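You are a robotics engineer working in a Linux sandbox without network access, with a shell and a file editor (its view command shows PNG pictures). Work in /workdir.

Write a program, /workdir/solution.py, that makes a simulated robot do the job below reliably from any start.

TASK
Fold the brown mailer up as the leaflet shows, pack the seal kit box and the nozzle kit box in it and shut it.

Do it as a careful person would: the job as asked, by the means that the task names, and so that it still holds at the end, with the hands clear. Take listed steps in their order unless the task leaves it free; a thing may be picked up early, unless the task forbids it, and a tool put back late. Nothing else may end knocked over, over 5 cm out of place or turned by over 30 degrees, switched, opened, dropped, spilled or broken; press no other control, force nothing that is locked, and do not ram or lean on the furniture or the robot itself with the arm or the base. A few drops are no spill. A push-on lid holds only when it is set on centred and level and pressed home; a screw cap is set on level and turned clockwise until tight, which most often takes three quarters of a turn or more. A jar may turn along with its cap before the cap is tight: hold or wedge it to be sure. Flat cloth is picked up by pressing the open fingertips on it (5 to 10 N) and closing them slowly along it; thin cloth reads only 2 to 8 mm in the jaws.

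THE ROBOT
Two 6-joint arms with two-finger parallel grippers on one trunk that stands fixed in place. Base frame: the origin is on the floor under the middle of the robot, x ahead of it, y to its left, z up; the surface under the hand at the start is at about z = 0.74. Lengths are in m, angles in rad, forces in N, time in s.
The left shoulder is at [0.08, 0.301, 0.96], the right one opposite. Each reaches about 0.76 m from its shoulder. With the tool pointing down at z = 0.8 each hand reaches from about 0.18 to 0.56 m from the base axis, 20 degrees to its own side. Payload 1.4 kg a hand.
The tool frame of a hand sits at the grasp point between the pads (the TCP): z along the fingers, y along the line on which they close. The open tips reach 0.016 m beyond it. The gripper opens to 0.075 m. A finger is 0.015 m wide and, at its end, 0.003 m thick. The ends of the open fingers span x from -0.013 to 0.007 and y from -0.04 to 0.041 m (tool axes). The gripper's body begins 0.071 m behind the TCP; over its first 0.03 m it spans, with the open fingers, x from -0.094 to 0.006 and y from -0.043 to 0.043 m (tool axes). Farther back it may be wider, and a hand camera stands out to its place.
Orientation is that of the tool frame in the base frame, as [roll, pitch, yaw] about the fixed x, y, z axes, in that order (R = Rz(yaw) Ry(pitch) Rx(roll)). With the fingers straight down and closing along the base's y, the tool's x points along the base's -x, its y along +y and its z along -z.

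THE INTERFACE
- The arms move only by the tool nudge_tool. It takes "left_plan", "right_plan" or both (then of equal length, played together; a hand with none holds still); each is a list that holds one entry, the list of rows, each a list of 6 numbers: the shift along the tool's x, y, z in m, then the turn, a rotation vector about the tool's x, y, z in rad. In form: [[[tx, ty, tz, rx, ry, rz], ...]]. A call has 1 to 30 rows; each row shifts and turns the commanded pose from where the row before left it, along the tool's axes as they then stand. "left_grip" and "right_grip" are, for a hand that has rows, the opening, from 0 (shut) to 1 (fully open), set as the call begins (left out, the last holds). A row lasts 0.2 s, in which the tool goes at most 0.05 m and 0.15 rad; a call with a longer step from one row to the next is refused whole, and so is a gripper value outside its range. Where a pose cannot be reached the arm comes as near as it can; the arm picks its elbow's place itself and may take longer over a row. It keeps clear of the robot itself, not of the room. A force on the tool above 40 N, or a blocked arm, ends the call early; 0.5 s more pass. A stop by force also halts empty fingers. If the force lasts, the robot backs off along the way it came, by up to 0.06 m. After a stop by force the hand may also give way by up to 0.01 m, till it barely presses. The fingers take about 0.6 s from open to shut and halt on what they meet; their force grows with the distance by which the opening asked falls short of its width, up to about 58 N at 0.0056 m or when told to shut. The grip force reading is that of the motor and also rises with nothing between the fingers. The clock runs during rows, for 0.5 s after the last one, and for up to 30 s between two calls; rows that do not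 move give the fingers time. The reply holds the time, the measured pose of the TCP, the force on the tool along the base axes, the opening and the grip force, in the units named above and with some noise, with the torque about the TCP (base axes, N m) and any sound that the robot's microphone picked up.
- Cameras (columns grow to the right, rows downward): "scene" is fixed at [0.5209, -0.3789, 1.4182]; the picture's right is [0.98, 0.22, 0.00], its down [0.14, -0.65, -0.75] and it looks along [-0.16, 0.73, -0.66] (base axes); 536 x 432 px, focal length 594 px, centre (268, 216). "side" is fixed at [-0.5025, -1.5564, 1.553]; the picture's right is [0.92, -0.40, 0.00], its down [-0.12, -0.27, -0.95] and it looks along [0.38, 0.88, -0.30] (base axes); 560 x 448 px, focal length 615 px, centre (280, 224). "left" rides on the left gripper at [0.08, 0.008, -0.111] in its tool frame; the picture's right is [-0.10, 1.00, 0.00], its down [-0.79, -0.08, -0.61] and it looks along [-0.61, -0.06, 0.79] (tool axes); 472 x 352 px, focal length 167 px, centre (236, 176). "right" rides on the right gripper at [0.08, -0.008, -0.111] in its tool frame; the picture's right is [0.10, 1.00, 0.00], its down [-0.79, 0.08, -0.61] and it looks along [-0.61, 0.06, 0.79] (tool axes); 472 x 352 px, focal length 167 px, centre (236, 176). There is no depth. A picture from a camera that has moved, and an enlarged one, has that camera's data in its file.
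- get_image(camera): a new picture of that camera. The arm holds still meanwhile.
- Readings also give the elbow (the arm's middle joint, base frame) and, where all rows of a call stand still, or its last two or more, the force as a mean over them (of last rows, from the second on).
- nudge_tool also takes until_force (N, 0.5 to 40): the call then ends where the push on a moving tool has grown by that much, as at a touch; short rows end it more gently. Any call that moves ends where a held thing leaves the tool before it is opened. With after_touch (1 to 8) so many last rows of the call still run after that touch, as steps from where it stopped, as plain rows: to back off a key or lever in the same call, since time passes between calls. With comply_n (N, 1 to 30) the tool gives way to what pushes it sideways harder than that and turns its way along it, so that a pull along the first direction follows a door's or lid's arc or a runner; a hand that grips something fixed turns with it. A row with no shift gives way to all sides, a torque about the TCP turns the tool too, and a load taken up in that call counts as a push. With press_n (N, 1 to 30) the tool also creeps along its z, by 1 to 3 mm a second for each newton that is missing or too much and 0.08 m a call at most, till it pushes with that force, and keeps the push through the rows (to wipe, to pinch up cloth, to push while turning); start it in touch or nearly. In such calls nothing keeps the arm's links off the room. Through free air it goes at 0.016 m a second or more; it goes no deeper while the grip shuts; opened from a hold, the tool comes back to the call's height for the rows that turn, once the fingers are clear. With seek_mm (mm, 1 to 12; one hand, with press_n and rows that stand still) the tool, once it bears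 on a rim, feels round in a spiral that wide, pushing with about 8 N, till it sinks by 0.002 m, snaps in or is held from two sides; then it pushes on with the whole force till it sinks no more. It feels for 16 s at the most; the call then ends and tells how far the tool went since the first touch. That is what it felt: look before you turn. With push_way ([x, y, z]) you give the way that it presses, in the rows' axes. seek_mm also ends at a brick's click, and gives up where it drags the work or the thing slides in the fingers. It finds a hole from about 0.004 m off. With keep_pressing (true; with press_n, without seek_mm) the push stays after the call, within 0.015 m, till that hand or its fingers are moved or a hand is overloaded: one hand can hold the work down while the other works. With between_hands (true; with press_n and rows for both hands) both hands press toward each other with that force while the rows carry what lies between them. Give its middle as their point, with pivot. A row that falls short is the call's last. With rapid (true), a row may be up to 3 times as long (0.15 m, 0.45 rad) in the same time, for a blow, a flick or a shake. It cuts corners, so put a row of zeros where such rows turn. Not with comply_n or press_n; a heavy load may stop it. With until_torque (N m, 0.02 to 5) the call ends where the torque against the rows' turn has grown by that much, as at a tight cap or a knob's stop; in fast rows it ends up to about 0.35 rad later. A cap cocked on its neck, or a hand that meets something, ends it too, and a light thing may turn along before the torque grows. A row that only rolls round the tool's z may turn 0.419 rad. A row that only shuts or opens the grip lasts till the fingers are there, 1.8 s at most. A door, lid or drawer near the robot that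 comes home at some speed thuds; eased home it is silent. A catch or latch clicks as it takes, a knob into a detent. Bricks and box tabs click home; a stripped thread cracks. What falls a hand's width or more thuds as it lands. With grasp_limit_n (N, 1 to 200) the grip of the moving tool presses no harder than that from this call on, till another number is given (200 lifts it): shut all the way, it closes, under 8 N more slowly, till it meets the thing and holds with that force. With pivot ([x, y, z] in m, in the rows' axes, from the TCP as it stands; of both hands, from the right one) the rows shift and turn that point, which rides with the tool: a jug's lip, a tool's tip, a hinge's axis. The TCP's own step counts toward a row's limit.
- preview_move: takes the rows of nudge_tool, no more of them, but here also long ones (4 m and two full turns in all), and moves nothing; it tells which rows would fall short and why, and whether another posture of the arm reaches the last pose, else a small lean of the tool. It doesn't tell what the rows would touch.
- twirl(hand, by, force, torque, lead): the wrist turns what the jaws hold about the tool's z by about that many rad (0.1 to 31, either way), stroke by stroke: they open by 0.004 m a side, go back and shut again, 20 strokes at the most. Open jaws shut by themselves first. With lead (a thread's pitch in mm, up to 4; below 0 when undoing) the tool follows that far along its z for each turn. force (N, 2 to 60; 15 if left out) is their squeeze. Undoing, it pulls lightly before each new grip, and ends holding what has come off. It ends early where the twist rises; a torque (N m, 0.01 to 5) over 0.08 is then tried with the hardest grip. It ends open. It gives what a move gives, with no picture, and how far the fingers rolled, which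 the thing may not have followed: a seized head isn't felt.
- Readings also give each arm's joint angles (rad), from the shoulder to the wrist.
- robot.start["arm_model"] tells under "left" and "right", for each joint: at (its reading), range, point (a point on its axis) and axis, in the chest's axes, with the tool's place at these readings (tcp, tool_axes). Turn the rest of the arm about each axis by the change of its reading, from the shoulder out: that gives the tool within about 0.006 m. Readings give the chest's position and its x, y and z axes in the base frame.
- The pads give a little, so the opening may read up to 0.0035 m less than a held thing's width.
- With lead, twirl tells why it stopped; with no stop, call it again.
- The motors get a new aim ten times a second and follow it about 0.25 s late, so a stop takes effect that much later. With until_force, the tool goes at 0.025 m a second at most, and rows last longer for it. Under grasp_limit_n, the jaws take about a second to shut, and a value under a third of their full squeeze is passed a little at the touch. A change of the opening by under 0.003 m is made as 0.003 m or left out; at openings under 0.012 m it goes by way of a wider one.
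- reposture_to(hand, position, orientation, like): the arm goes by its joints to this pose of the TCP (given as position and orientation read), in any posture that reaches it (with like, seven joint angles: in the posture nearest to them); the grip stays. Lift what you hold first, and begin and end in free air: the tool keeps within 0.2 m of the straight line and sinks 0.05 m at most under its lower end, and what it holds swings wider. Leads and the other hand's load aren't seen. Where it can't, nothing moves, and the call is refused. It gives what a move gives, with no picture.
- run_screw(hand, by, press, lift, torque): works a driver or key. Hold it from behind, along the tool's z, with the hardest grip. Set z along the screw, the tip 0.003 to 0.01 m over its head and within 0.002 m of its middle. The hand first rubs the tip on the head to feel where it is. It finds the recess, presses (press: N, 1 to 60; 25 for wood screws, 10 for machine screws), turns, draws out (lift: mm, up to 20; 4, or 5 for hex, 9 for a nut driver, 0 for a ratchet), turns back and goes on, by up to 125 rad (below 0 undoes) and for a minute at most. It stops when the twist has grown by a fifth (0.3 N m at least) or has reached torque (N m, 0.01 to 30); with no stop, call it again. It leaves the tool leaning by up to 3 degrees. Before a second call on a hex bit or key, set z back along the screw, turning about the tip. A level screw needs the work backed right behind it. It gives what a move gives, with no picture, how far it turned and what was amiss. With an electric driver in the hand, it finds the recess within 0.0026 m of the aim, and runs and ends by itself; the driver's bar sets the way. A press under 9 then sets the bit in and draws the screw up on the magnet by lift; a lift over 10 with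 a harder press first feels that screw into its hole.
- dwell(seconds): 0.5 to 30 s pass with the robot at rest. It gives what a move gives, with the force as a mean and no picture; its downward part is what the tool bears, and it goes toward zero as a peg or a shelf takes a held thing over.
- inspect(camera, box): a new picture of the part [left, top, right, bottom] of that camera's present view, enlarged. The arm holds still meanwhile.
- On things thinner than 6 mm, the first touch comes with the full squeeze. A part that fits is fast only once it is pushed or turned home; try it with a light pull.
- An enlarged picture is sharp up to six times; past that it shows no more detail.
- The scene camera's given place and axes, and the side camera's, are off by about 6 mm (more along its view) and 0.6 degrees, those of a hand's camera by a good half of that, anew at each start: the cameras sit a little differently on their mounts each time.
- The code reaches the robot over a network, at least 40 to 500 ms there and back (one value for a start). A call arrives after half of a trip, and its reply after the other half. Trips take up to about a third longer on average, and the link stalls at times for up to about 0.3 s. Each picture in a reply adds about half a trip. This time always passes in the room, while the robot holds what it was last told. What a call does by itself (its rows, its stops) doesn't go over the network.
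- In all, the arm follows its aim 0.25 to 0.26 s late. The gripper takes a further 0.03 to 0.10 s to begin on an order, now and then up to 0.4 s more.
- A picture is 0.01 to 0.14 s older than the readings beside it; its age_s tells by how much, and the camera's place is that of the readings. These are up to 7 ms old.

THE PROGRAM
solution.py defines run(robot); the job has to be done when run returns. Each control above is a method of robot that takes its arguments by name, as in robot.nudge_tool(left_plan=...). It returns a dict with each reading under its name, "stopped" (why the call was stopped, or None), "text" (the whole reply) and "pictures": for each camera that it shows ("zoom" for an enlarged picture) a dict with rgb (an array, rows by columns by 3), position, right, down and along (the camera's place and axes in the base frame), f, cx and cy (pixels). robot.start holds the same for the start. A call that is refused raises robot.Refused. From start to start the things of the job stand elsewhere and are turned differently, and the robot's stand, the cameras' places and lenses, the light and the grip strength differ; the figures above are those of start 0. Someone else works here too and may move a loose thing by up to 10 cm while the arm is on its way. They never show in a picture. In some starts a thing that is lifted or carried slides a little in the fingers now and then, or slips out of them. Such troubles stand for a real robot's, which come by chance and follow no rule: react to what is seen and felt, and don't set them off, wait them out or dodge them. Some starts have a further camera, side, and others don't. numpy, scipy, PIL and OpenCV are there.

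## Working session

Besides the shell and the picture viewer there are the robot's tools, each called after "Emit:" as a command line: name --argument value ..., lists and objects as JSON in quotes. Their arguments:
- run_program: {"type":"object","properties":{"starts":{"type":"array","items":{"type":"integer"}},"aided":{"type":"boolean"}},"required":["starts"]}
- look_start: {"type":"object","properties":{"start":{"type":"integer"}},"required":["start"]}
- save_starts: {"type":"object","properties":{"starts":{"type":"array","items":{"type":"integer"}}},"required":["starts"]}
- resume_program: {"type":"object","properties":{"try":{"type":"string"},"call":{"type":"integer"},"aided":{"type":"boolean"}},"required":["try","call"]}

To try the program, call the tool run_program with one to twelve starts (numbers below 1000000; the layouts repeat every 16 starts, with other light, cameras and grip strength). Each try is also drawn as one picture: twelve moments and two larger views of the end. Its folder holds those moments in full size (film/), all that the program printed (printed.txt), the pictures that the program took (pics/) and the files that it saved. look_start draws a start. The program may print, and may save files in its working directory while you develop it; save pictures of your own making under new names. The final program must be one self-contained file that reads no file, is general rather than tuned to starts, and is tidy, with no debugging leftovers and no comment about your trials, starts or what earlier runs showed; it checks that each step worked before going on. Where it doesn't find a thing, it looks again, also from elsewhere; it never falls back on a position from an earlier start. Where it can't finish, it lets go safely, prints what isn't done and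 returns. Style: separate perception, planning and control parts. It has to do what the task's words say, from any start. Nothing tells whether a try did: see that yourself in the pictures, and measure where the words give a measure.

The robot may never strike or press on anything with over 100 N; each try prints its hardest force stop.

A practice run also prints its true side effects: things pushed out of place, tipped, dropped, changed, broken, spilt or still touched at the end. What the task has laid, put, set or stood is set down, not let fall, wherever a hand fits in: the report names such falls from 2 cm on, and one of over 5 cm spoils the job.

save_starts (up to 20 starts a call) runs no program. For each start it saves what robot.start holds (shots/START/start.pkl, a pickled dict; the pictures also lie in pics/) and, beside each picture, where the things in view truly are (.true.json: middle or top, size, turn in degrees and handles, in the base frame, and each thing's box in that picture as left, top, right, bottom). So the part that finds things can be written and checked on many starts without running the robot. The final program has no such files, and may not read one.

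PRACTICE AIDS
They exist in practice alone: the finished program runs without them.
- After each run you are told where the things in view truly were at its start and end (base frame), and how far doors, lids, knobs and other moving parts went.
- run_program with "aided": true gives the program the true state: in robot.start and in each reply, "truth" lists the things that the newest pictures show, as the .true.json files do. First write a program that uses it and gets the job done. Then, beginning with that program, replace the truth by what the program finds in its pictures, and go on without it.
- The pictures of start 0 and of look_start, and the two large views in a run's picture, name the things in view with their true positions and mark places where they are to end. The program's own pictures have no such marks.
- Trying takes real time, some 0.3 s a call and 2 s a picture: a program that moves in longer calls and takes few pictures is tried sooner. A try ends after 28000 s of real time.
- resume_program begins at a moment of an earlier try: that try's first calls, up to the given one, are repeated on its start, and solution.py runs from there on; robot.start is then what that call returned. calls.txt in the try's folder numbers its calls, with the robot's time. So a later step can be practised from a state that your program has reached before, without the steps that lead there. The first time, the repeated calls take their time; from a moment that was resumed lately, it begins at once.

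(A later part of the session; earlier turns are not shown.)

```bash
cd /workdir && sed -n 360,700p p/g_strokes.py
```

```text
class Wrap(Step):
    """One finger scoops a side up and rolls its inner wall over; the other backs the outer wall for the pinch."""
    side: str
    HELD_UNTIL, PINNED = -1, 8

    @property
    def name(self):
        return f"rolling in the {self.side} side wall"

    def stations(self):
        """Angle of the outer wall, fold of the inner wall against it, the hand's lean, and its opening unless that follows."""
        rise = [(outer, 0, lean, 0) for outer, lean in np.linspace((self.angles[self.side + " outer"], 55), (92, 45), 6)]
        return rise + [(92, 15, 45, 25), (91, 35, 45, 55), (90, 55, 45, 75), (90, 74, 45, None), (90, 90, 40, None),
                       (90, 105, 34, None), (90, 120, 27, None), (90, 135, 18, None), (90, 150, 8, None),
                       (90, 160, 5, None), (90, 167, 3, None), (90, 174, 1, None), (90, 180, 0, None)]

    def state(self, station):
        top = np.interp(station[1], (0, 110, 160, 180), (0, 98, 98, 90))
        return {**self.angles, self.side + " outer": station[0], self.side + " top": top, self.side + " inner": station[1] - top}

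    def tool(self, notes, station, gap=0.0):
        """The hand's pose and opening."""
        s, (_, _, lean, opening), flip, flap = SIDES[self.side], station, np.asarray(notes["flip"]), self.side + " inner"
        axes = turn(Y, s * lean) @ turn(Z, 90 * s * flip) @ TOOL_DOWN @ turn(Y, notes["pitch"])
        reach = np.interp(station[1], (120, 150), (199, 214))      # pushed high up, the tab would jam on the floor
        spot = np.stack([np.full(flip.shape, s * reach), notes["y"]], -1)
        finger = shank(0, 1) * np.stack([flip ** 0, flip, flip ** 0], -1)[..., None, :]
        tool = from_behind(flap, panel_poses(self.state(station))[flap], axes, spot, finger, gap)
        if opening is None:
            opening = np.minimum((OUTER_X + BOARD / 2 - s * tool[..., 0, 3]) / cos(lean), FULL_OPENING)
        return tool @ pose(np.multiply.outer(-flip * opening / 2, Y)), opening + 0 * flip

    def force(self, station):
        outer, fold, _, opening = station
        return turn(PANELS[self.side + " outer"].axis, outer + fold)[:3, 2] * (0 if opening is None else 1.8 if fold else .7)

    def rolled(self, tool, angle):
        """The pinching hand, rolled inward about the wall's top edge. That drags the inner wall down into its slot."""
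        edge = vec(SIDES[self.side] * (OUTER_X + BOARD / 2), 0, WALL_HEIGHT + BOARD / 2)
        return pose(edge) @ turn(Y, -SIDES[self.side] * angle) @ pose(-edge) @ tool

    def strokes(self):
        notes = dict(zip(("y", "flip", "pitch"), grid(range(-24, 13, 3), (1, -1), range(-40, 41, 5))))
        stations = self.stations()[::2]
        tools, openings = (np.stack(part, 1) for part in zip(self.tool(notes, stations[0], 7), *(self.tool(notes, station) for station in stations)))
        tools = np.concatenate([pose(35 * SIDES[self.side] * X + 8 * Z) @ tools[:, :1], tools, self.rolled(tools[:, -1:], 10)], 1)
        states = [self.angles] * 2 + [self.state(station) for station in stations + stations[-1:]]
        return Strokes(tools, np.c_[openings[:, 0], openings, openings[:, -1] + 20], states,
                       (notes["pitch"] / 35) ** 2 + (notes["y"] / 30) ** 2, touched=("floor",),
                       held=tuple(f"{self.side} {name}" for name in ("outer", "top", "inner", "front ear", "back ear")), notes=notes)

    def holds(self, states):
        return wall_pinches(states[2::3])

    def outcome(self):
        return {f"{self.side} {name}": 90 for name in ("outer", "top", "inner", "front ear", "back ear")} | {"front": 90, "back": 90}

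    def done(self, scene):
        outer, top, inner = (scene.angles[f"{self.side} {name}"] for name in ("outer", "top", "inner"))
        return outer > 80 and outer + top + inner > 255


@dataclass
class Seat(Step):
    """The fingertips press on a rolled side wall, so that its tab goes all the way into the slot."""
    side: str
    PRESS, SHOWS = 16, False
    done, outcome = Wrap.done, Wrap.outcome

    @property
    def name(self):
        return f"locking the {self.side} side wall"

    def strokes(self):
        strokes = pins([(SIDES[self.side] * 83, y, 67, abs(y) / 50) for y in (0, -10, 10)], [self.angles] * 2)
        strokes.tools[:, 0] = pose(10 * Z) @ strokes.tools[:, 0]
        return replace(strokes, cost=strokes.cost + 2 * (1 - np.abs(strokes.tools[:, 0, 0, 0])))


@dataclass
class Tuck(Step):
    """One hand shuts the lid. The back of one finger buckles the tuck flap forward and its tip presses it under.

    The other finger closes in on the lid, and the wedge between them is led down till the flap is inside the front wall.
    The first finger then lets go, and the second presses the lid home.
    """
    name = "shutting the lid"
    REACH = 39              # from the flap's crease to the fingertip
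    FLAT = 50               # the hand's lean while the finger lies on the flap's edge
    PINNED = 0
    RELEASE = 68            # the lid's angle beyond which the second finger presses on it alone

    def stations(self):
        """Angles of the lid and the tuck flap, the hand's lean, the gap behind the lid (from the release on, the opening),
        and the force toward the back wall and downward."""
        lid, tuck, flat = self.angles["lid"], self.angles["tuck"], self.FLAT
        if lid < 22:
            curl = [(6, 18, flat, 75, 0, 1.3), (7, 36, flat, 75, 0, 1.8), (8, 55, flat, 75, 0, 2.2), (11, 72, flat - 4, 75, 0, 2.8),
                    (14, 88, 28, 40, 0, 3.3), (17, 103, 10, 14, 0, 3.9), (20, 114, -4, 4, 0, 4.5), (25, 122, -4, 0, -1.2, 5)]
        else:
            curl = [(lid, 80, 10, 12, 1.3, .5), (min(lid, 46), 95, 10, 10, 2.5, .6), (min(lid, 38), 110, 8, 4, 3.4, 1.2), (35, 122, 6, 0, 1, 3)]
        curl = [(max(station[0], lid * (lid < 22)), *station[1:]) for station in curl if station[1] >= min(tuck, 110)]
        lower = [(lid, 122, lid - 29, 0, -force / 4, force) for lid, force in ((35, 5), (45, 4.4), (55, 4.2), (63, 4.4))]
        press = [(68, 118, 36, 0, -1, 5), (70, 101, 22, 44, -1, 6), (72, 100, 10, 48, -1, 6), (75, 98, 2, 54, -1, 6),
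                 (79, 96, 0, 62, -1, 6), (85, 92, 0, 70, 0, 6.5), (92, 88, 0, 70, 0, 7)]
        return [(lid, tuck, *curl[0][2:4], 0, 0)] + curl + lower + press

    def state(self, station):
        wings = {side + " wing": max(self.angles[side + " wing"], 90 if station[0] > 20 else 0) for side in SIDES}
        return {**self.angles, **wings, "lid": station[0], "tuck": station[1]}

    def tool(self, notes, station, lift=0.0):
        """The hand's pose, its opening, and the point of it that bears on the card."""
        lid, tuck, lean, gap = station[:4]
        poses, flip = panel_poses(self.state(station)), np.asarray(notes["flip"])
        if lid > self.RELEASE and tuck > 85:
            spot, opening, finger = apply(poses["lid"], (0, TUCK_Y - self.REACH, 0)), gap, 1
        else:
            slope, beyond = max(lean + 9.5 - lid - tuck, 0), TUCK_END - TUCK_Y - self.REACH
            spot = apply(poses["tuck"], (0, TUCK_END - beyond * cos(slope), -beyond * sin(slope))) + TIP_THICKNESS * sin(max(lean, 0)) * Z
            opening, finger = min(apply(inverse(poses["lid"]), spot)[2] / max(cos(lid - lean), .1) + gap, 56 if lid < 22 else 70), -1
        at = np.stack([TIP_HALF_WIDTH * np.sign(notes["pitch"]), finger * flip * opening / 2, 0 * flip], -1)
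        axes = turn(X, lean) @ turn(Z, 90 - 90 * flip) @ TOOL_DOWN @ turn(Y, -notes["pitch"])
        return pose(spot + np.multiply.outer(notes["x"], X) + lift * Z) @ axes @ pose(-at), opening, at

    def strokes(self):
        notes = dict(zip(("x", "flip", "pitch"), grid((-20, 0, 20), (1, -1), range(-30, 31, 10))))
        stations = self.stations()
        stations = [(stations[0], 14)] + [(station, 0) for station in stations] + [(stations[-1], 70)]
        tools, openings, _ = zip(*(self.tool(notes, *station) for station in stations))
        return Strokes(np.stack(tools, 1), openings, [self.state(station) for station, _ in stations],
                       (notes["pitch"] / 20) ** 2 + (notes["x"] / 30) ** 2, held=("tuck", "lid", "front"), notes=notes)

    def holds(self, states):
        """A lid that already leans is pushed from the front, so the other hand's fingertips stand behind the mailer."""
        if self.angles["lid"] < 22:
            return None
        (axes, lean), wall = attitudes(70), panel_poses(self.angles)["back"]
        tools = from_behind("back", wall, axes, np.tile(vec(0, 98), (len(axes), 1)), shank(1, -1), 1.5)
        strokes = Strokes(np.repeat(tools[:, None], 2, 1), 0, states[1:3], (lean / 60) ** 2, held=("back",), notes={"at": np.zeros((len(axes), 3))})
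        return strokes[apply(inverse(wall), place_of(tools))[:, 2] > -10]

    def outcome(self):
        return {"lid": 90, "tuck": 90, "left wing": 90, "right wing": 90}

    def done(self, scene):
        return scene.angles["lid"] > 85 and scene.angles["tuck"] > 80


# ======================================================================================
# Planning: packing
# ======================================================================================

@dataclass
class Pack(Step):
    """One hand takes a kit box across its width and lays it in the middle of the mailer, `level` above its floor."""
    kit: Kit
    level: float

    @property
    def name(self):
        return f"packing the {self.kit.name}"

    def strokes(self):
        """The way down into the mailer and out again. The notes hold each grasp, in the frame of the box."""
        flip, pitch, about = grid((0, 180), range(-50, 51, 5), (0, 180))
        grasps = pose(np.multiply.outer(5 + TIP_HALF_WIDTH * np.abs(sin(pitch)), Z)) @ turn(Z, flip) @ TOOL_DOWN @ turn(Y, pitch)
        placed, width = pose((0, -3, BOARD + self.level), turn(Z, about)) @ grasps, self.kit.size[1]
        over = pose((0, -9, 80 - self.level)) @ placed
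        return Strokes(np.stack([over, placed, placed, over], 1), (width, width, width + 8, width + 8), [self.angles] * 4,
                       (pitch / 35) ** 2, touched=("floor",), notes={"grasp": grasps})

    def taking(self, scene):
        """The candidates, each begun with the way down onto the box where it lies."""
        strokes = self.options[0]
        taken = inverse(scene.mailer) @ self.kit.place @ strokes.notes["grasp"]
        return replace(strokes, tools=np.concatenate([np.stack([pose(45 * Z) @ taken, taken], 1), strokes.tools], 1),
                       openings=np.r_[FULL_OPENING, FULL_OPENING, strokes.openings[0]], states=[self.angles] * 6)

    def takers(self, scene):
        """For each hand, the candidates with a grasp that it can make if the mailer is not in the way."""
        strokes, scene = self.taking(scene), scene.without(self.kit)
        down = replace(strokes, tools=strokes.tools[:, :2], openings=FULL_OPENING, notes={"number": np.arange(len(strokes))})
        kept = {hand: clear_of_room(within_reach(down, hand, scene.mailer), hand, scene) for hand in HANDS}
        return {hand: replace(self.options[0][some.notes["number"]], cost=some.cost) for hand, some in kept.items()}

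    def rate(self, places, scene):
        return np.min([rough_cost(strokes, hand, places, scene.ground) for hand, strokes in self.takers(scene).items()], 0)

    def choose(self, scene):
        strokes = clear_of_card(self.taking(scene))
        return cheapest(Choice(hand, feasible(strokes, hand, scene.without(self.kit))[:1]) for hand in HANDS)

    def done(self, scene):
        return self.kit not in scene.kits


@dataclass
class Drag(Step):
    """The fingertips press on a kit box that cannot be taken where it lies, and draw it to a better place."""
    kit: Kit

    @property
    def name(self):
        return f"drawing the {self.kit.name} nearer"

    def strokes(self):
        return pins([(0, 0, 300, 0)], [self.angles] * 2)

    def rate(self, places, scene):
        return np.zeros(len(places))

    def shifts(self, scene):
        """Shifts along a clear way to a place within easy reach and with room round it, the best first."""
        x, y = grid(*[range(-300, 301, 20)] * 2)
        shifts, ground = np.c_[x, y, 0 * x], scene.without(self.kit).ground.with_blocks(blocks(scene.points()))
        rim = apply(self.kit.place, along_edges(self.kit.corners[[0, 2, 6, 4]], 15))
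        ways = rim + np.linspace(0, 1, 12)[:, None, None] * shifts[:, None, None]
        room = np.minimum(ground.at(ground.room, ways), ground.at(ground.support, ways)).min(-1)
        reach = np.min([np.linalg.norm((place_of(self.kit.place) + shifts - SHOULDER[hand])[:, :2], axis=1) for hand in HANDS], 0)
        cost = np.hypot(x, y) / 200 + np.maximum(np.abs(reach - 390) - 90, 0) / 25 + np.maximum(70 - room[:, -1], 0) / 20
        cost[(room.min(1) < min(room[0, 0], 20)) | (np.hypot(x, y) < 30)] = np.inf
        return [(shifts[number], cost[number]) for number in np.argsort(cost)[:40:4] if np.isfinite(cost[number])]

    def choose(self, scene):
        middle = apply(self.kit.place, (0, 0, self.kit.size[2]))
        for shift, cost in self.shifts(scene):
            lead = np.clip(unit(shift) @ self.kit.place[:3, :3] * 40, *np.outer((-.5, .5), np.subtract(self.kit.size, 26))) * (1, 1, 0)
            presses = pins([(*(middle + self.kit.place[:3, :3] @ lead), cost)], [self.angles] * 6, 80)
            way = np.array([25 * Z, 0 * Z, shift / 3, shift * 2 / 3, shift, shift + 25 * Z])
            strokes = clear_of_card(replace(presses, tools=inverse(scene.mailer) @ pose(way) @ presses.tools))
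            choice = cheapest(Choice(hand, feasible(strokes, hand, scene.without(self.kit))[:1]) for hand in HANDS)
            if choice:
                return choice
        return None

    def done(self, scene):
        takers = Pack(self.kit, 0, angles=scene.angles).takers(scene) if self.kit in scene.kits else None
        return not takers or any(((strokes.cost < 3) & (strokes.notes["grasp"][:, 2, 2] < -cos(22))).any() for strokes in takers.values())


# ======================================================================================
# Planning: where the mailer lies for each stage of the work
# ======================================================================================

PLACES = on_table(*grid(range(260, 521, 20), range(-280, 381, 20), range(-180, 180, 10)))


def has_handle(scene):
    return scene.angles["front"] > 45


def open_places(scene):
    """The places to which the mailer may be moved as it is."""
    x, y = grid(*[range(-200, 201, 20)] * 2)
    return PLACES if has_handle(scene) else pose(np.c_[x, y, 0 * x]) @ scene.mailer


def crowding(places, states, ground, arriving=True):
    """How tight these places are for the card in these shapes: 0 with room to spare, over 1 where it does not fit."""
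    points = np.vstack([card_points(state) for state in states])
    points = points[np.unique(np.floor(points / 16), axis=0, return_index=True)[1]]
    low, high = points[points[:, 2] < 45], points[points[:, 2] >= 45]
    low = low[np.unique(np.floor(low[:, :2] / 16), axis=0, return_index=True)[1]]
    pressed, lacks = low[(np.abs(low[:, 0]) < TOP_X) & (low[:, 1] > -HALF_DEPTH) & (low[:, 2] < 2)], []
    for some in np.array_split(places, len(places) // 1000 + 1):
        lying, raised = apply(some, low), apply(some, np.vstack([high, 45 * Z]))
        lacks.append(np.max([arriving * (45 - ground.at(ground.room, lying).min(1)) / 30,
                             arriving * (-5 - ground.at(ground.support, lying).min(1)) / 60,
                             (25 - ground.at(ground.support, apply(some, pressed)).min(1)) / (25 if arriving else 45),
                             (15 - ground.clearance(raised)) / 15, (20 - above_trunk(raised)) / 20], 0))
    return np.maximum(np.concatenate(lacks), 0)


def slide(start, goal, count):
    """Evenly spaced places on the straight way between places on the table."""
    t = np.linspace(0, 1, count)
    x, y = (start[..., k, 3, None] + t * (goal - start)[..., k, 3, None] for k in (0, 1))
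    return on_table(x, y, yaw_of(start)[..., None] + t * wrap(yaw_of(goal) - yaw_of(start))[..., None])


def find_slide(scene, goal):
    """Places along a way on which the mailer can be slid to a goal, straight or with one bend; None if there is none."""
    start, shape, bends = scene.mailer, [scene.angles], open_places(scene)
    bends = bends[np.argsort(carry_length(start, bends) + carry_length(bends, goal))[:3000]]
    bends = np.concatenate([slide(start, goal, 3)[1:2], bends[crowding(bends, shape, scene.ground) < 1][::6]])
    ways = np.concatenate([slide(start, bends, 8), slide(bends, goal, 8)[:, 1:]], 1)
    tightest = crowding(ways.reshape(-1, 4, 4), shape, scene.ground).reshape(len(ways), -1)
    worst, least = tightest.max(1), tightest[0, [0, -1]].max()
    cost = (carry_length(start, bends) + carry_length(bends, goal)) / 150 + 3 * np.maximum(worst, max(least, .4)) ** 2
    cost[1:] += .3
    return ways[cost.argmin()] if worst[cost.argmin()] <= max(1.15, least + .2) else None


def in_turn(steps, angles):
    """The steps, each planned for the shape that those before it leave."""
    planned = []
    for step in steps:
        planned.append(replace(step, angles=angles))
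        angles = {**angles, **planned[-1].outcome()}
    return planned


def find_place(steps, scene, stay=True):
    """The best place within the mailer's reach at which all of these planned steps can be made, if there is one."""
    places = np.concatenate([scene.mailer[None], open_places(scene)])
    states = [state for step in steps for state in step.options[0].states[1::2]]
    tight = np.r_[crowding(places[:1], states, scene.ground, False), crowding(places[1:], states, scene.ground)]
    base = np.where(tight < 1, 2 * tight ** 2 + 1.5 + carry_length(scene.mailer, places) / 200, np.inf)
    base[0] = min(2 * tight[0] ** 2, 2) if stay and tight[0] < 1.5 else np.inf
    rough = base.copy()
    for step in sorted(steps, key=lambda step: len(step.options[0])):
        alive = np.flatnonzero(np.isfinite(rough))
        rough[alive] += step.rate(places[alive], scene) if len(alive) else 0
    best, least, bar, order, shunned = None, np.inf, np.inf, list(steps), np.zeros(len(places))
    for count in range(60):
        number = (rough + shunned).argmin()
        if rough[number] + shunned[number] >= bar or count > 20 and best is not None:
            break
        cost, there = base[number], replace(scene, mailer=places[number])
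        for step in list(order):
            choice = step.choose(there)
            cost += choice.cost if choice else np.inf
            if cost >= least:
                order.sort(key=lambda other: other is not step)
                break
        if cost < least and (number == 0 or find_slide(scene, places[number]) is not None):
            best, least, bar = places[number], cost, (cost + rough[number]) / 2
        shunned += np.exp(-(carry_length(places[number], places) / 45) ** 2)
        shunned[number] = np.inf
    log('   places', (tight < 1).sum(), np.isfinite(rough).sum(), 'tried', count, 'rough', rough.min(), 'best', least, order[0].name)  #D
    return best
```

```bash
cd /workdir && cat p/h_control.py
```

```text
# ======================================================================================
# Control
# ======================================================================================

class Barred(Trouble):
    """The robot will not let an arm go where it was sent."""


@dataclass
class Way:
    """A true pose for a hand in the base frame, with the force that its point `at` is to exert there and a moment (N mm)."""
    tool: np.ndarray
    force: np.ndarray = field(default_factory=lambda: np.zeros(3))
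    at: np.ndarray = field(default_factory=lambda: np.zeros(3))
    moment: np.ndarray = field(default_factory=lambda: np.zeros(3))

    def toward(self, other, t):
        return Way(blend(self.tool, other.tool, t), self.force + t * (other.force - self.force),
                   self.at + t * (other.at - self.at), self.moment + t * (other.moment - self.moment))


class Arms:
    """Moves the hands along true poses and keeps the newest readings."""
    MOST_FORCE = 22

    def __init__(self, robot):
        self.robot, self.reading, self.clicks = robot, robot.start, 0
        self.effort = 1.0       # the share of the most force that is used; it is eased whenever the robot stops an arm
        self.models = {hand: ArmModel(hand, inverse(self.read(hand)) @ picture_pose(robot.start["pictures"][hand]))
                       for hand in HANDS}
        self.aim = {hand: self.read(hand) for hand in HANDS}
        self.last = {hand: Way(self.tool(hand)) for hand in HANDS}
        self.grips = {hand: self.opening(hand) for hand in HANDS}

    def call(self, name, **arguments):
        try:
            reply = getattr(self.robot, name)(**arguments)
        except self.robot.Refused as reason:
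            raise Trouble(f"{name} was refused: {reason}") from None
        self.clicks += sum("click" in line for line in reply["text"].splitlines() if line.startswith("heard"))
        if "left_position" in reply:
            self.reading = reply
        return reply

    def read(self, hand):
        axes = Rotation.from_euler("xyz", self.reading[hand + "_orientation"]).as_matrix()
        return pose(np.multiply(self.reading[hand + "_position"], 1000), axes) @ pose(TCP_TO_TIP * Z)

    def joints(self, hand):
        return solve(hand, self.read(hand))

    def tool(self, hand):
        return self.models[hand].tool(self.joints(hand))

    def calibrate(self, hand, sightings):
        """Fits an arm's model to these sightings, and works out anew where its hand was last sent."""
        self.models[hand].fit(sightings)
        self.last[hand] = Way(self.models[hand].tool(solve(hand, self.aim[hand])))

    def opening(self, hand):
        return self.reading[hand + "_gripper_width"] * 1000

    def points(self, hand):
        return arm_points(*(arm_parts(hand, solve(hand, tool), self.opening(hand)) for tool in (self.tool(hand), self.aim[hand])))

    def wait(self, seconds):
        self.call("dwell", seconds=seconds)

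    def move(self, ways, step=8, swing=7, rest=0, openings=None, **options):
        """Leads each hand through its list of ways, by `step` mm and `swing` degrees a row at the most."""
        rows = {hand: [] for hand in ways}
        for number in range(max(map(len, ways.values()))):
            goals = {hand: path[min(number, len(path) - 1)] for hand, path in ways.items()}
            count = 1 + int(max(max(*np.divide(apart(self.last[hand].tool, goal.tool), (step, swing)),
                                    np.linalg.norm(goal.force - self.last[hand].force) / 5) for hand, goal in goals.items()))
            for hand, goal in goals.items():
                rows[hand] += [self.last[hand].toward(goal, (k + 1) / count) for k in range(count)]
                self.last[hand] = goal
        rows = {hand: path + path[-1:] * rest for hand, path in rows.items()}
        grips = {hand + "_grip": float(np.clip(width / FULL_OPENING, 0, 1)) for hand, width in (openings or {}).items()}
        self.grips.update(openings or {})
        done, total, stops = 0, max(map(len, rows.values())), 0
        while done < total:
            plans = {hand + "_plan": [[self.row(hand, way) for way in path[done:done + 30]]] for hand, path in rows.items()}
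            reply = self.call("nudge_tool", **plans, **(grips if done == 0 else {}), **options)
            barred = {hand: found for hand in HANDS if (found := re.search(hand + r" hand out of reach.*?row (\d+)", reply["text"]))}
            short = max(map(float, re.findall(r"short by ([0-9.]+) m", reply["text"])), default=0)
            self.aim.update({hand: self.read(hand) for hand in (HANDS if reply["stopped"] else barred)})
            if not (reply["stopped"] or barred or short > .012):
                done += 30
                continue
            slipped = "left the tool" in (reply["stopped"] or "") and re.search(r"row (\d+)", reply["stopped"])
            self.effort = self.effort if slipped else max(.86 * self.effort, .6)
            row = slipped or not reply["stopped"] and next(iter(barred.values()), None)
            if not row or stops == 3:
                self.last = {hand: Way(self.tool(hand)) for hand in HANDS}
                raise Trouble(f"a move ended early: {reply['stopped']}") if reply["stopped"] else Barred("an arm could not follow its way")
            done, total, stops = done + int(row[1]) - 1, total + 2, stops + 1
            rows = {hand: (rows.get(hand, []) + [self.last[hand]] * total)[:total] for hand in (HANDS if slipped else rows)}

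    def row(self, hand, way):
        """The next row of a plan: the step of the commanded TCP toward this way."""
        to_tcp = pose(-TCP_TO_TIP * Z)
        force = way.force / max(np.linalg.norm(way.force) / self.MOST_FORCE / self.effort, 1)
        goal = forward(hand, command_for(hand, self.models[hand].command(way.tool), force, way.at, way.moment, self.effort))
        change = inverse(self.aim[hand] @ to_tcp) @ goal @ to_tcp
        shift, swing = place_of(change), to_rotvec(change)
        shift, swing = shift * 49 / max(np.linalg.norm(shift), 49), swing * .149 / max(np.linalg.norm(swing), .149)
        self.aim[hand] = self.aim[hand] @ to_tcp @ pose(shift, from_rotvec(swing)) @ inverse(to_tcp)
        return [*(shift / 1000).tolist(), *swing.tolist()]

    def grip(self, hand, opening, force=200, rest=3):
        self.move({hand: [self.last[hand]]}, rest=rest, openings={hand: opening}, grasp_limit_n=force)

    def travel(self, hand, goal, opening, scene, load=None):
        """Takes a hand through free air to a pose. Where the robot bars the way, it tries a wider one."""
        for wary in (0, 12):
            with suppress(Barred):
                return self.follow_route(hand, goal, opening, scene, load, wary)
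        return self.follow_route(hand, goal, opening, scene, load, 25)

    def follow_route(self, hand, goal, opening, scene, load, wary):
        """The hand's opening changes on the way, unless it carries a load."""
        def router(width):
            return Router(hand, width, scene, self.points(OTHER[hand]), load, wary)

        def withdraw(width):
            corners = router(width).way_out(solve(hand, self.last[hand].tool))
            if len(corners) > 1:
                self.move({hand: [Way(forward(hand, q)) for q in corners[1:]]}, step=12)

        q = solve(hand, self.last[hand].tool)
        if joint_margin(q) < .06:
            self.move({hand: [Way(forward(hand, np.clip(q, JOINT_LOW + (.07, .07, .6, .07, .07, .07), JOINT_HIGH - .07)))]})
        withdraw(self.opening(hand))
        if not load and abs(opening - self.opening(hand)) > 3:
            withdraw(max(opening, self.opening(hand)))
            self.grip(hand, opening, rest=2)
        through, arrive = router(opening).route(solve(hand, self.last[hand].tool), solve(hand, goal))
        self.move({hand: thin_out(list(through), 25, 7)}, step=25)
        if len(arrive) > 1:
            self.move({hand: [Way(tool) for tool in arrive[1:]]}, step=10)


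def thin_out(tools, step, swing):
    """Ways through just as many of the poses as keep them within a row of each other."""
    kept = [tools[0]]
    for before, tool in zip(tools, tools[1:]):
        if max(np.divide(apart(kept[-1], tool), (step, swing))) >= 1 and kept[-1] is not before:
            kept.append(before)
    return [Way(tool) for tool in kept + [tools[-1]]]


def picture_pose(picture):
    u, _, v = np.linalg.svd(np.c_[picture["right"], picture["down"], picture["along"]])
    return pose(np.multiply(picture["position"], 1000), u @ v)


class Eyes:
    """Takes pictures, and knows where the cameras truly are."""

    def __init__(self, arms):
        self.arms, self.lenses = arms, arms.robot.start["pictures"]
        self.scene_camera = picture_pose(self.lenses["scene"])

    def camera(self, name):
        return self.arms.models[name].camera(self.arms.joints(name)) if name in HANDS else self.scene_camera

    def facing(self, points):
        """The cameras that have most of these points in their picture."""
        local = apply(inverse(self.scene_camera), points)
        lens = self.lenses["scene"]
        shares = {"scene": (np.abs(local[:, :2] / local[:, 2:]) * lens["f"] < (lens["cx"], lens["cy"])).all(1).mean()}
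        shares.update({hand: in_sight(self.camera(hand), points, self.arms.opening(hand)) for hand in HANDS})
        return [name for name, share in shares.items() if share > .5]

    def view(self, name, points=None, spread=None):
        """A camera's picture, enlarged round these points if they fill little of it."""
        lens, box = self.lenses[name], None
        if points is not None:
            size, local = vec(*lens["rgb"].shape[1::-1]), apply(inverse(self.camera(name)), points)
            pixels = np.clip((lens["cx"], lens["cy"]) + lens["f"] * local[:, :2] / np.maximum(local[:, 2:], 1), 0, size)
            half = size * max((np.ptp(pixels, axis=0) / size).max() / 2 + 30 * lens["f"] / np.abs(local[:, 2]).mean() / size[1], .09)
            if half[0] < .42 * size[0]:
                middle = np.clip((pixels.min(0) + pixels.max(0)) / 2, half, size - half)
                box = np.rint(np.r_[middle - half, middle + half]).astype(int).tolist()
        if box:
            picture = self.arms.call("inspect", camera=name, box=box)["pictures"]["zoom"]
        else:
            picture = self.arms.call("get_image", camera=name)["pictures"][name]
        return View(picture, self.camera(name), spread or ((1, .2) if name in HANDS else (.3, .02)))
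```

```bash
cd /workdir && cat p/i_hands.py
```

```text
class Hands:
    """Makes the strokes that have been planned. Each begins with the hand at its first station."""
    SETTING_TIME = 10       # a crease that is held bent for so long springs back less

    def __init__(self, arms, eyes, scene):
        self.arms, self.eyes, self.scene = arms, eyes, scene
        self.lookouts = {}

    def router(self, hand, avoid=None):
        other = self.arms.points(OTHER[hand])
        return Router(hand, FULL_OPENING, self.scene, [np.vstack(both) for both in zip(other, avoid)] if avoid else other)

    def park(self, hand, avoid=None):
        """Takes a hand out of the way, to where its camera sees the mailer. `avoid` is where the other arm is to go."""
        arms, router = self.arms, self.router(hand, avoid)
        place, tool = self.lookouts.get(hand, (None, None))
        if place is None or carry_length(place, self.scene.mailer) > 45 or router.clearance(solve(hand, tool[None]))[0] < 20:
            tool = lookout(hand, arms.models[hand].mount, router, self.scene.points(), place_of(self.eyes.scene_camera))
            self.lookouts[hand] = self.scene.mailer, tool
        if max(apart(arms.last[hand].tool, tool)) > 3:
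            arms.travel(hand, tool, arms.opening(hand), self.scene)

    def park_both(self):
        """Parks both hands as far as it can. The one may have to wait for the other."""
        for hand in sorted(HANDS, key=lambda hand: -self.arms.tool(hand)[2, 3]) * 2:
            with suppress(Trouble):
                self.park(hand)

    def clear_for(self, hand, strokes):
        """Parks the other hand clear of a stroke, and of the card as the stroke moves it."""
        card = apply(self.scene.mailer, np.vstack([card_points(state)[::12] for state in strokes.states]))
        on_hand, *others = (points[::3] for points in swept_points(strokes, hand, self.scene.mailer))
        self.park(OTHER[hand], (np.vstack([on_hand, card]), *others))

    def approach(self, hand, strokes):
        self.arms.travel(hand, self.scene.mailer @ strokes.tools[0, 0], strokes.openings[0, 0], self.scene)

    @staticmethod
    def poised(hold, tool):
        """Where a holding hand comes from and goes back to."""
        return pose(10 * Z) @ tool if "at" in hold.notes else tool @ pose(-40 * Z)

    def approach_hold(self, hand, hold):
        self.arms.travel(hand, self.poised(hold, self.scene.mailer @ hold.tools[0, 0]), hold.openings[0, 0], self.scene)

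    def hold(self, hand, hold):
        """Presses the card down with the fingertips, or takes it by the front wall."""
        arms, tool = self.arms, self.scene.mailer @ hold.tools[0, 0]
        if "at" in hold.notes:
            arms.move({hand: [Way(tool, at=hold.notes["at"][0]), Way(tool, -hold.press * Z, hold.notes["at"][0])]}, step=5)
        else:
            arms.move({hand: [Way(tool)]})
            self.pinch(hand, "the front wall")
            arms.move({hand: [Way(tool, -hold.press * Z)]})

    def release(self, hand, hold):
        arms, tool = self.arms, self.scene.mailer @ hold.tools[0, 0]
        arms.move({hand: [Way(tool)]}, rest=1)
        if "at" not in hold.notes:
            arms.grip(hand, hold.openings[0, 0])
        arms.move({hand: [Way(self.poised(hold, tool))]})

    def pinch(self, hand, what, force=40):
        self.arms.grip(hand, 0, force, rest=5)
        if self.arms.opening(hand) < .8:
            raise Trouble(f"{what} is not in the {hand} hand")

    def let_go(self):
        """Stops pressing and holding, and draws each hand that is near the card back and up."""
        arms = self.arms
        arms.move({hand: [Way(arms.tool(hand))] for hand in HANDS}, rest=2)
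        for hand in HANDS:
            if arms.grips[hand] < arms.opening(hand) - .8:
                arms.grip(hand, min(arms.opening(hand) + 18, FULL_OPENING))
        for hand in sorted(HANDS, key=lambda hand: -arms.tool(hand)[2, 3]):
            tools = arms.tool(hand) @ pose(np.outer(range(0, 71, 10), -Z))
            tools = np.concatenate([tools, pose(np.outer(np.arange(0, TABLE_Z + 140 - tools[-1, 2, 3], 10), Z)) @ tools[-1]])
            q = solve(hand, tools)
            gaps = np.minimum(arm_gap(arm_parts(hand, q, FULL_OPENING), arms.points(OTHER[hand])), 1000 * (joint_margin(q) - .04))
            count = np.argmin(np.r_[gaps >= min(gaps[0], 10) - 3, False])
            if np.linalg.norm(self.scene.points() - place_of(tools[0]), axis=1).min() < 80:
                arms.move({hand: [Way(tool) for tool in tools[:count]]}, step=11)

    def roll(self, roll, choice, squeeze=9):
        arms, mailer, hand, notes, press = self.arms, self.scene.mailer, choice.hand, choice.notes, roll.PRESS

        def way(lean, opening, height=0.0, force=press, pull=0.0):
            tool, pin = roll.tool(notes, lean, opening, height)
            return Way(mailer @ tool, -force * Z - pull * mailer[:3, :3] @ PANELS[roll.flap].out, pin)

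        arms.move({hand: [way(-3.5, FULL_OPENING, 12, 0)]})
        for _ in range(6):
            flat = roll.rest < 8
            leans = (-3.5, 0, 3, 6, 10, 18, 26, 34) if flat else np.linspace(0, notes["lean"], 7)
            arms.move({hand: [way(leans[0], FULL_OPENING, force=0), way(leans[0], FULL_OPENING)]}, step=5)
            ways = [way(lean, roll.opening(lean, roll.carried(lean)) - 3, pull=3) for lean in leans]
            arms.move({hand: ways[:1]}, rest=5, openings={hand: roll.length - 15 if flat else 0}, grasp_limit_n=squeeze)
            w0 = arms.opening(hand)  #D
            arms.move({hand: ways[1:]}, swing=2.5 if flat else 4.5, rest=1)
            self.note(f'rest {roll.rest:.0f} w0 {w0:.1f} w {arms.opening(hand):.1f}')  #D
            bend = roll.carried(leans[-1]) if arms.opening(hand) > roll.length - 12.5 or not flat else 0
            if bend - leans[-1] > 40:
                arms.move({hand: [way(notes["lean"], BOARD, force=.7 * press)]}, step=10, rest=2, grasp_limit_n=2 * squeeze)
                bend = roll.END if arms.opening(hand) < 20 else bend
            if bend >= roll.END:
                arms.wait(self.SETTING_TIME)
            arms.move({hand: [way(leans[-1] * .9, FULL_OPENING, 0, press / 2)]}, step=15, rest=1, openings={hand: FULL_OPENING},
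                      grasp_limit_n=200)
            arms.move({hand: [way(leans[-1] * .6, FULL_OPENING, 0, 4), way(leans[-1] * .3, FULL_OPENING, 6, 0)]})
            if bend >= roll.END:
                return
            if not bend:
                break
            roll = roll.raised(max(roll.rest, .85 * sprung_back(bend)))
        raise Trouble(f"the {roll.flap} flap did not come up")

    def hoist(self, hoist, choice):
        arms, mailer, hand, notes = self.arms, self.scene.mailer, choice.hand, choice.notes
        ways = [Way(mailer @ hoist.tool(notes, station), mailer[:3, :3] @ hoist.force(station), (TUCK_END - TUCK_Y - hoist.DEPTH) * Z)
                for station in hoist.stations(notes["lean"])]
        arms.move({hand: ways[:1]})
        self.pinch(hand, "the tuck flap", 200)
        arms.move({hand: ways[1:hoist.FARTHEST + 1]}, step=10, swing=5, rest=2)
        self.note('farthest')  #D
        arms.wait(self.SETTING_TIME)
        arms.move({hand: ways[hoist.FARTHEST + 1:]}, step=10, swing=5, rest=1)
        self.leave(choice)

    def leave(self, choice):
        """Opens the hand and takes it to the last station."""
        self.arms.grip(choice.hand, choice.stroke.openings[0, -1])
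        self.arms.move({choice.hand: [Way(self.scene.mailer @ choice.stroke.tools[0, -1])]})

    def sweep(self, sweep, choice):
        arms, mailer, hand, notes = self.arms, self.scene.mailer, choice.hand, choice.notes

        def way(angle, gap=0.0):
            return Way(mailer @ sweep.tool(notes, angle, gap), mailer[:3, :3] @ sweep.force(notes, angle))

        arms.move({hand: [way(angle) for angle in np.linspace(sweep.angles[sweep.flap], sweep.END + sweep.BEYOND, 13)]}, step=5)
        if sweep.PRESS:
            down = unit(mailer[:3, :3] @ sweep.normal(sweep.END) - 3 * Z)
            arms.move({hand: [Way(way(sweep.END + 8).tool, sweep.PRESS * down)]}, rest=4)
            arms.move({hand: [Way(way(sweep.END).tool, .6 * sweep.PRESS * down)]})
        arms.wait(self.SETTING_TIME)
        self.note('held')  #D
        back = np.linspace(sweep.END, sprung_back(sweep.END), 4)
        arms.move({hand: [Way(way(angle).tool) for angle in back] + [Way(way(back[-1], 8).tool)]}, step=5)

    def lead(self, lead, choice):
        arms, hand, (_, grip, *way, upright, _) = self.arms, choice.hand, self.scene.mailer @ choice.stroke.tools[0]
        arms.move({hand: [Way(grip)]})
        self.pinch(hand, "the front wall")
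        for part in np.array_split(way, 2):
            arms.move({hand: [Way(tool) for tool in part]}, step=10, swing=4, rest=3)
            self.note('part')  #D
        arms.move({hand: [Way(upright, -3 * Z)]}, swing=4, rest=3)
        arms.move({hand: [Way(upright)]})
        self.leave(choice)
        self.scene.mailer = self.scene.mailer @ lead.places[-1]

    def stand(self, _, choice):
        arms, hand, (_, grip, half, upright, _) = self.arms, choice.hand, self.scene.mailer @ choice.stroke.tools[0]
        arms.move({hand: [Way(grip)]})
        self.pinch(hand, "the ear")
        arms.move({hand: [Way(tool, -4 * Z) for tool in (grip, half, upright)]}, swing=4, rest=5)
        self.note('upright')  #D
        arms.move({hand: [Way(upright)]})
        self.leave(choice)

    def wrap(self, wrap, choice):
        arms, mailer, hand, notes = self.arms, self.scene.mailer, choice.hand, choice.notes
        lead = np.zeros(3)
        arms.move({hand: [Way(mailer @ choice.stroke.tools[0, 1])]})
        for station in wrap.stations():
            tool, opening = wrap.tool(notes, station)
            arms.move({hand: [Way(mailer @ pose(lead) @ tool, mailer[:3, :3] @ wrap.force(station))]}, step=9, rest=int(station[1] > 100),
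                      openings={hand: opening}, grasp_limit_n=200)
            if station[1] > 0:
                lead = np.clip(lead + (0, .4, .6) * place_of(tool - inverse(mailer) @ arms.tool(hand)), -25, 25)
            if station[1] in (55, 120, 160): self.note(f'{station[1]} lead {lead[1:]}')  #D
        arms.grip(hand, 0, 25)
        self.note('pinched')  #D
        self.scene.angles.update(wrap.state(wrap.stations()[-1]))

    def lock(self, wrap, choice):
        """With the side wall still pinched, rolls the hand inward until the tab clicks into its slot."""
        arms, mailer, hand = self.arms, self.scene.mailer, choice.hand
        self.park(OTHER[hand])
        pinch = inverse(mailer) @ arms.tool(hand)
        for angle, moment in ((0, 0), (3, 800), (6, 1400), (9, 1600), (12, 1700), (15, 1800), (18, 1900)):
            if not arms.clicks:
                twist = -SIDES[wrap.side] * moment * mailer[:3, 1]
                arms.move({hand: [Way(mailer @ wrap.rolled(pinch, angle), -10 * Z, moment=twist)]}, swing=2, rest=2)
        self.note(f'clicks {arms.clicks}')  #D
        arms.move({hand: [Way(arms.tool(hand))]}, rest=2, openings={hand: arms.opening(hand) + 14}, grasp_limit_n=200)
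        arms.move({hand: [Way(arms.last[hand].tool @ pose(-85 * Z))]})

    def press(self, step, choice):
        above, *way = self.scene.mailer @ choice.stroke.tools[0]
        arms, hand, at = self.arms, choice.hand, choice.notes["at"]
        arms.move({hand: [Way(way[0], at=at), Way(way[0], -step.PRESS * Z, at)]}, step=5, rest=5)
        self.note('pressed')  #D
        arms.move({hand: [Way(way[0]), Way(above)]})

    def slide(self, choice, force=7):
        """Presses the fingertips down at the second station and draws along what they press on. Gives the shift."""
        arms, hand, at, (_, *way, away) = self.arms, choice.hand, choice.notes["at"], self.scene.mailer @ choice.stroke.tools[0]
        shift = place_of(way[-1] - way[0])
        arms.move({hand: [Way(way[0], at=at), Way(way[0], -force * Z, at)]}, step=5, rest=2)
        self.note('pressed')  #D
        arms.move({hand: [Way(tool, force * (.4 * unit(shift) - Z), at) for tool in way]}, step=8, rest=2)
        self.note('dragged')  #D
        arms.move({hand: [Way(way[-1]), Way(away)]})
        return pose(shift)

    def drag(self, drag, choice):
        drag.kit.place = self.slide(choice) @ drag.kit.place

    def shove(self, _, choice):
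        self.scene.mailer = self.slide(choice) @ self.scene.mailer

    def tuck(self, tuck, choice):
        arms, mailer, hand, sag = self.arms, self.scene.mailer, choice.hand, 0.0
        for station in tuck.stations():
            tool, opening, at = tuck.tool(choice.notes, station)
            force = mailer[:3, :3] @ (0, station[4], -station[5])
            arms.move({hand: [Way(pose(sag * Z) @ mailer @ tool, force, at)]}, step=7, swing=5, rest=1, openings={hand: opening}, grasp_limit_n=200)
            sag = np.clip(sag + .5 * (apply(mailer @ tool, at) - apply(arms.tool(hand), at))[2], -6, 6 if station[0] < 55 else 2)
            self.note(str(np.round(station[:2])))  #D
        arms.move({hand: [Way(mailer @ tool, -12 * Z, at)]})
        arms.wait(self.SETTING_TIME)
        arms.move({hand: [Way(mailer @ tool), Way(mailer @ choice.stroke.tools[0, -1])]})

    def pack(self, pack, choice, check):
        arms, hand, kit, scene = self.arms, choice.hand, pack.kit, self.scene
        grasp, (over, placed) = kit.place @ choice.notes["grasp"], scene.mailer @ choice.stroke.tools[0, 2:4]

        def held():
            return abs(arms.opening(hand) - kit.size[1]) < 6

        def carry(tool):
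            arms.travel(hand, tool, kit.size[1], scene.without(kit), (Solid([kit.corners], 8, 2, 30), inverse(choice.notes["grasp"])))
            if not held():
                raise Trouble(f"the {kit.name} has slipped out of the hand")

        def set_down(tool, opening):
            arms.move({hand: [Way(pose(20 * Z) @ tool), Way(tool, -2 * Z)]}, step=6, rest=2)
            self.note('placed')  #D
            if (arms.tool(hand) - tool)[2, 3] > 17:
                raise Trouble(f"the {kit.name} has met something on its way down")
            arms.move({hand: [Way(tool)]}, rest=3, openings={hand: opening})
            kit.place = tool @ inverse(choice.notes["grasp"])

        arms.move({hand: [Way(pose(25 * Z) @ grasp), Way(grasp)]}, rest=1)
        arms.grip(hand, 0, 20, rest=6)
        self.note('grasped')  #D
        if not held():
            raise Trouble(f"the {kit.name} is not in the hand")
        try:
            arms.move({hand: [Way(pose(30 * Z) @ grasp)]}, rest=3)
            carry(over)
            self.note('over')  #D
            check(hand)
            set_down(placed, choice.stroke.openings[0, 4])
        except Trouble:
            if held():
                carry(pose(30 * Z) @ grasp)
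                set_down(grasp, FULL_OPENING)
            raise
        arms.move({hand: [Way(pose(20 * Z) @ placed), Way(over)]})

    def make(self, step, choice, check):
        """Makes a step. `check` is given the first hand to arrive, just before it touches anything."""
        hand, other, self.arms.clicks = choice.hand, OTHER[choice.hand], 0
        strokes = {Roll: self.roll, Hoist: self.hoist, Sweep: self.sweep, Shove: self.shove, Lead: self.lead, Stand: self.stand, Wrap: self.wrap,
                   Seat: self.press, Drag: self.drag, Pack: partial(self.pack, check=check), Tuck: self.tuck}
        if choice.hold:
            self.clear_for(other, choice.hold)
            self.approach_hold(other, choice.hold)
            check(other)
            self.hold(other, choice.hold)
            self.approach(hand, choice.stroke)
        else:
            self.clear_for(hand, choice.stroke)
            self.approach(hand, choice.stroke)
            check(hand, getattr(step, "kit", None))
        next(stroke for kind, stroke in strokes.items() if isinstance(step, kind))(step, choice)
        if choice.hold:
            self.release(other, choice.hold)
        if isinstance(step, Wrap):
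            self.lock(step, choice)
        self.scene.angles.update(step.outcome())
```

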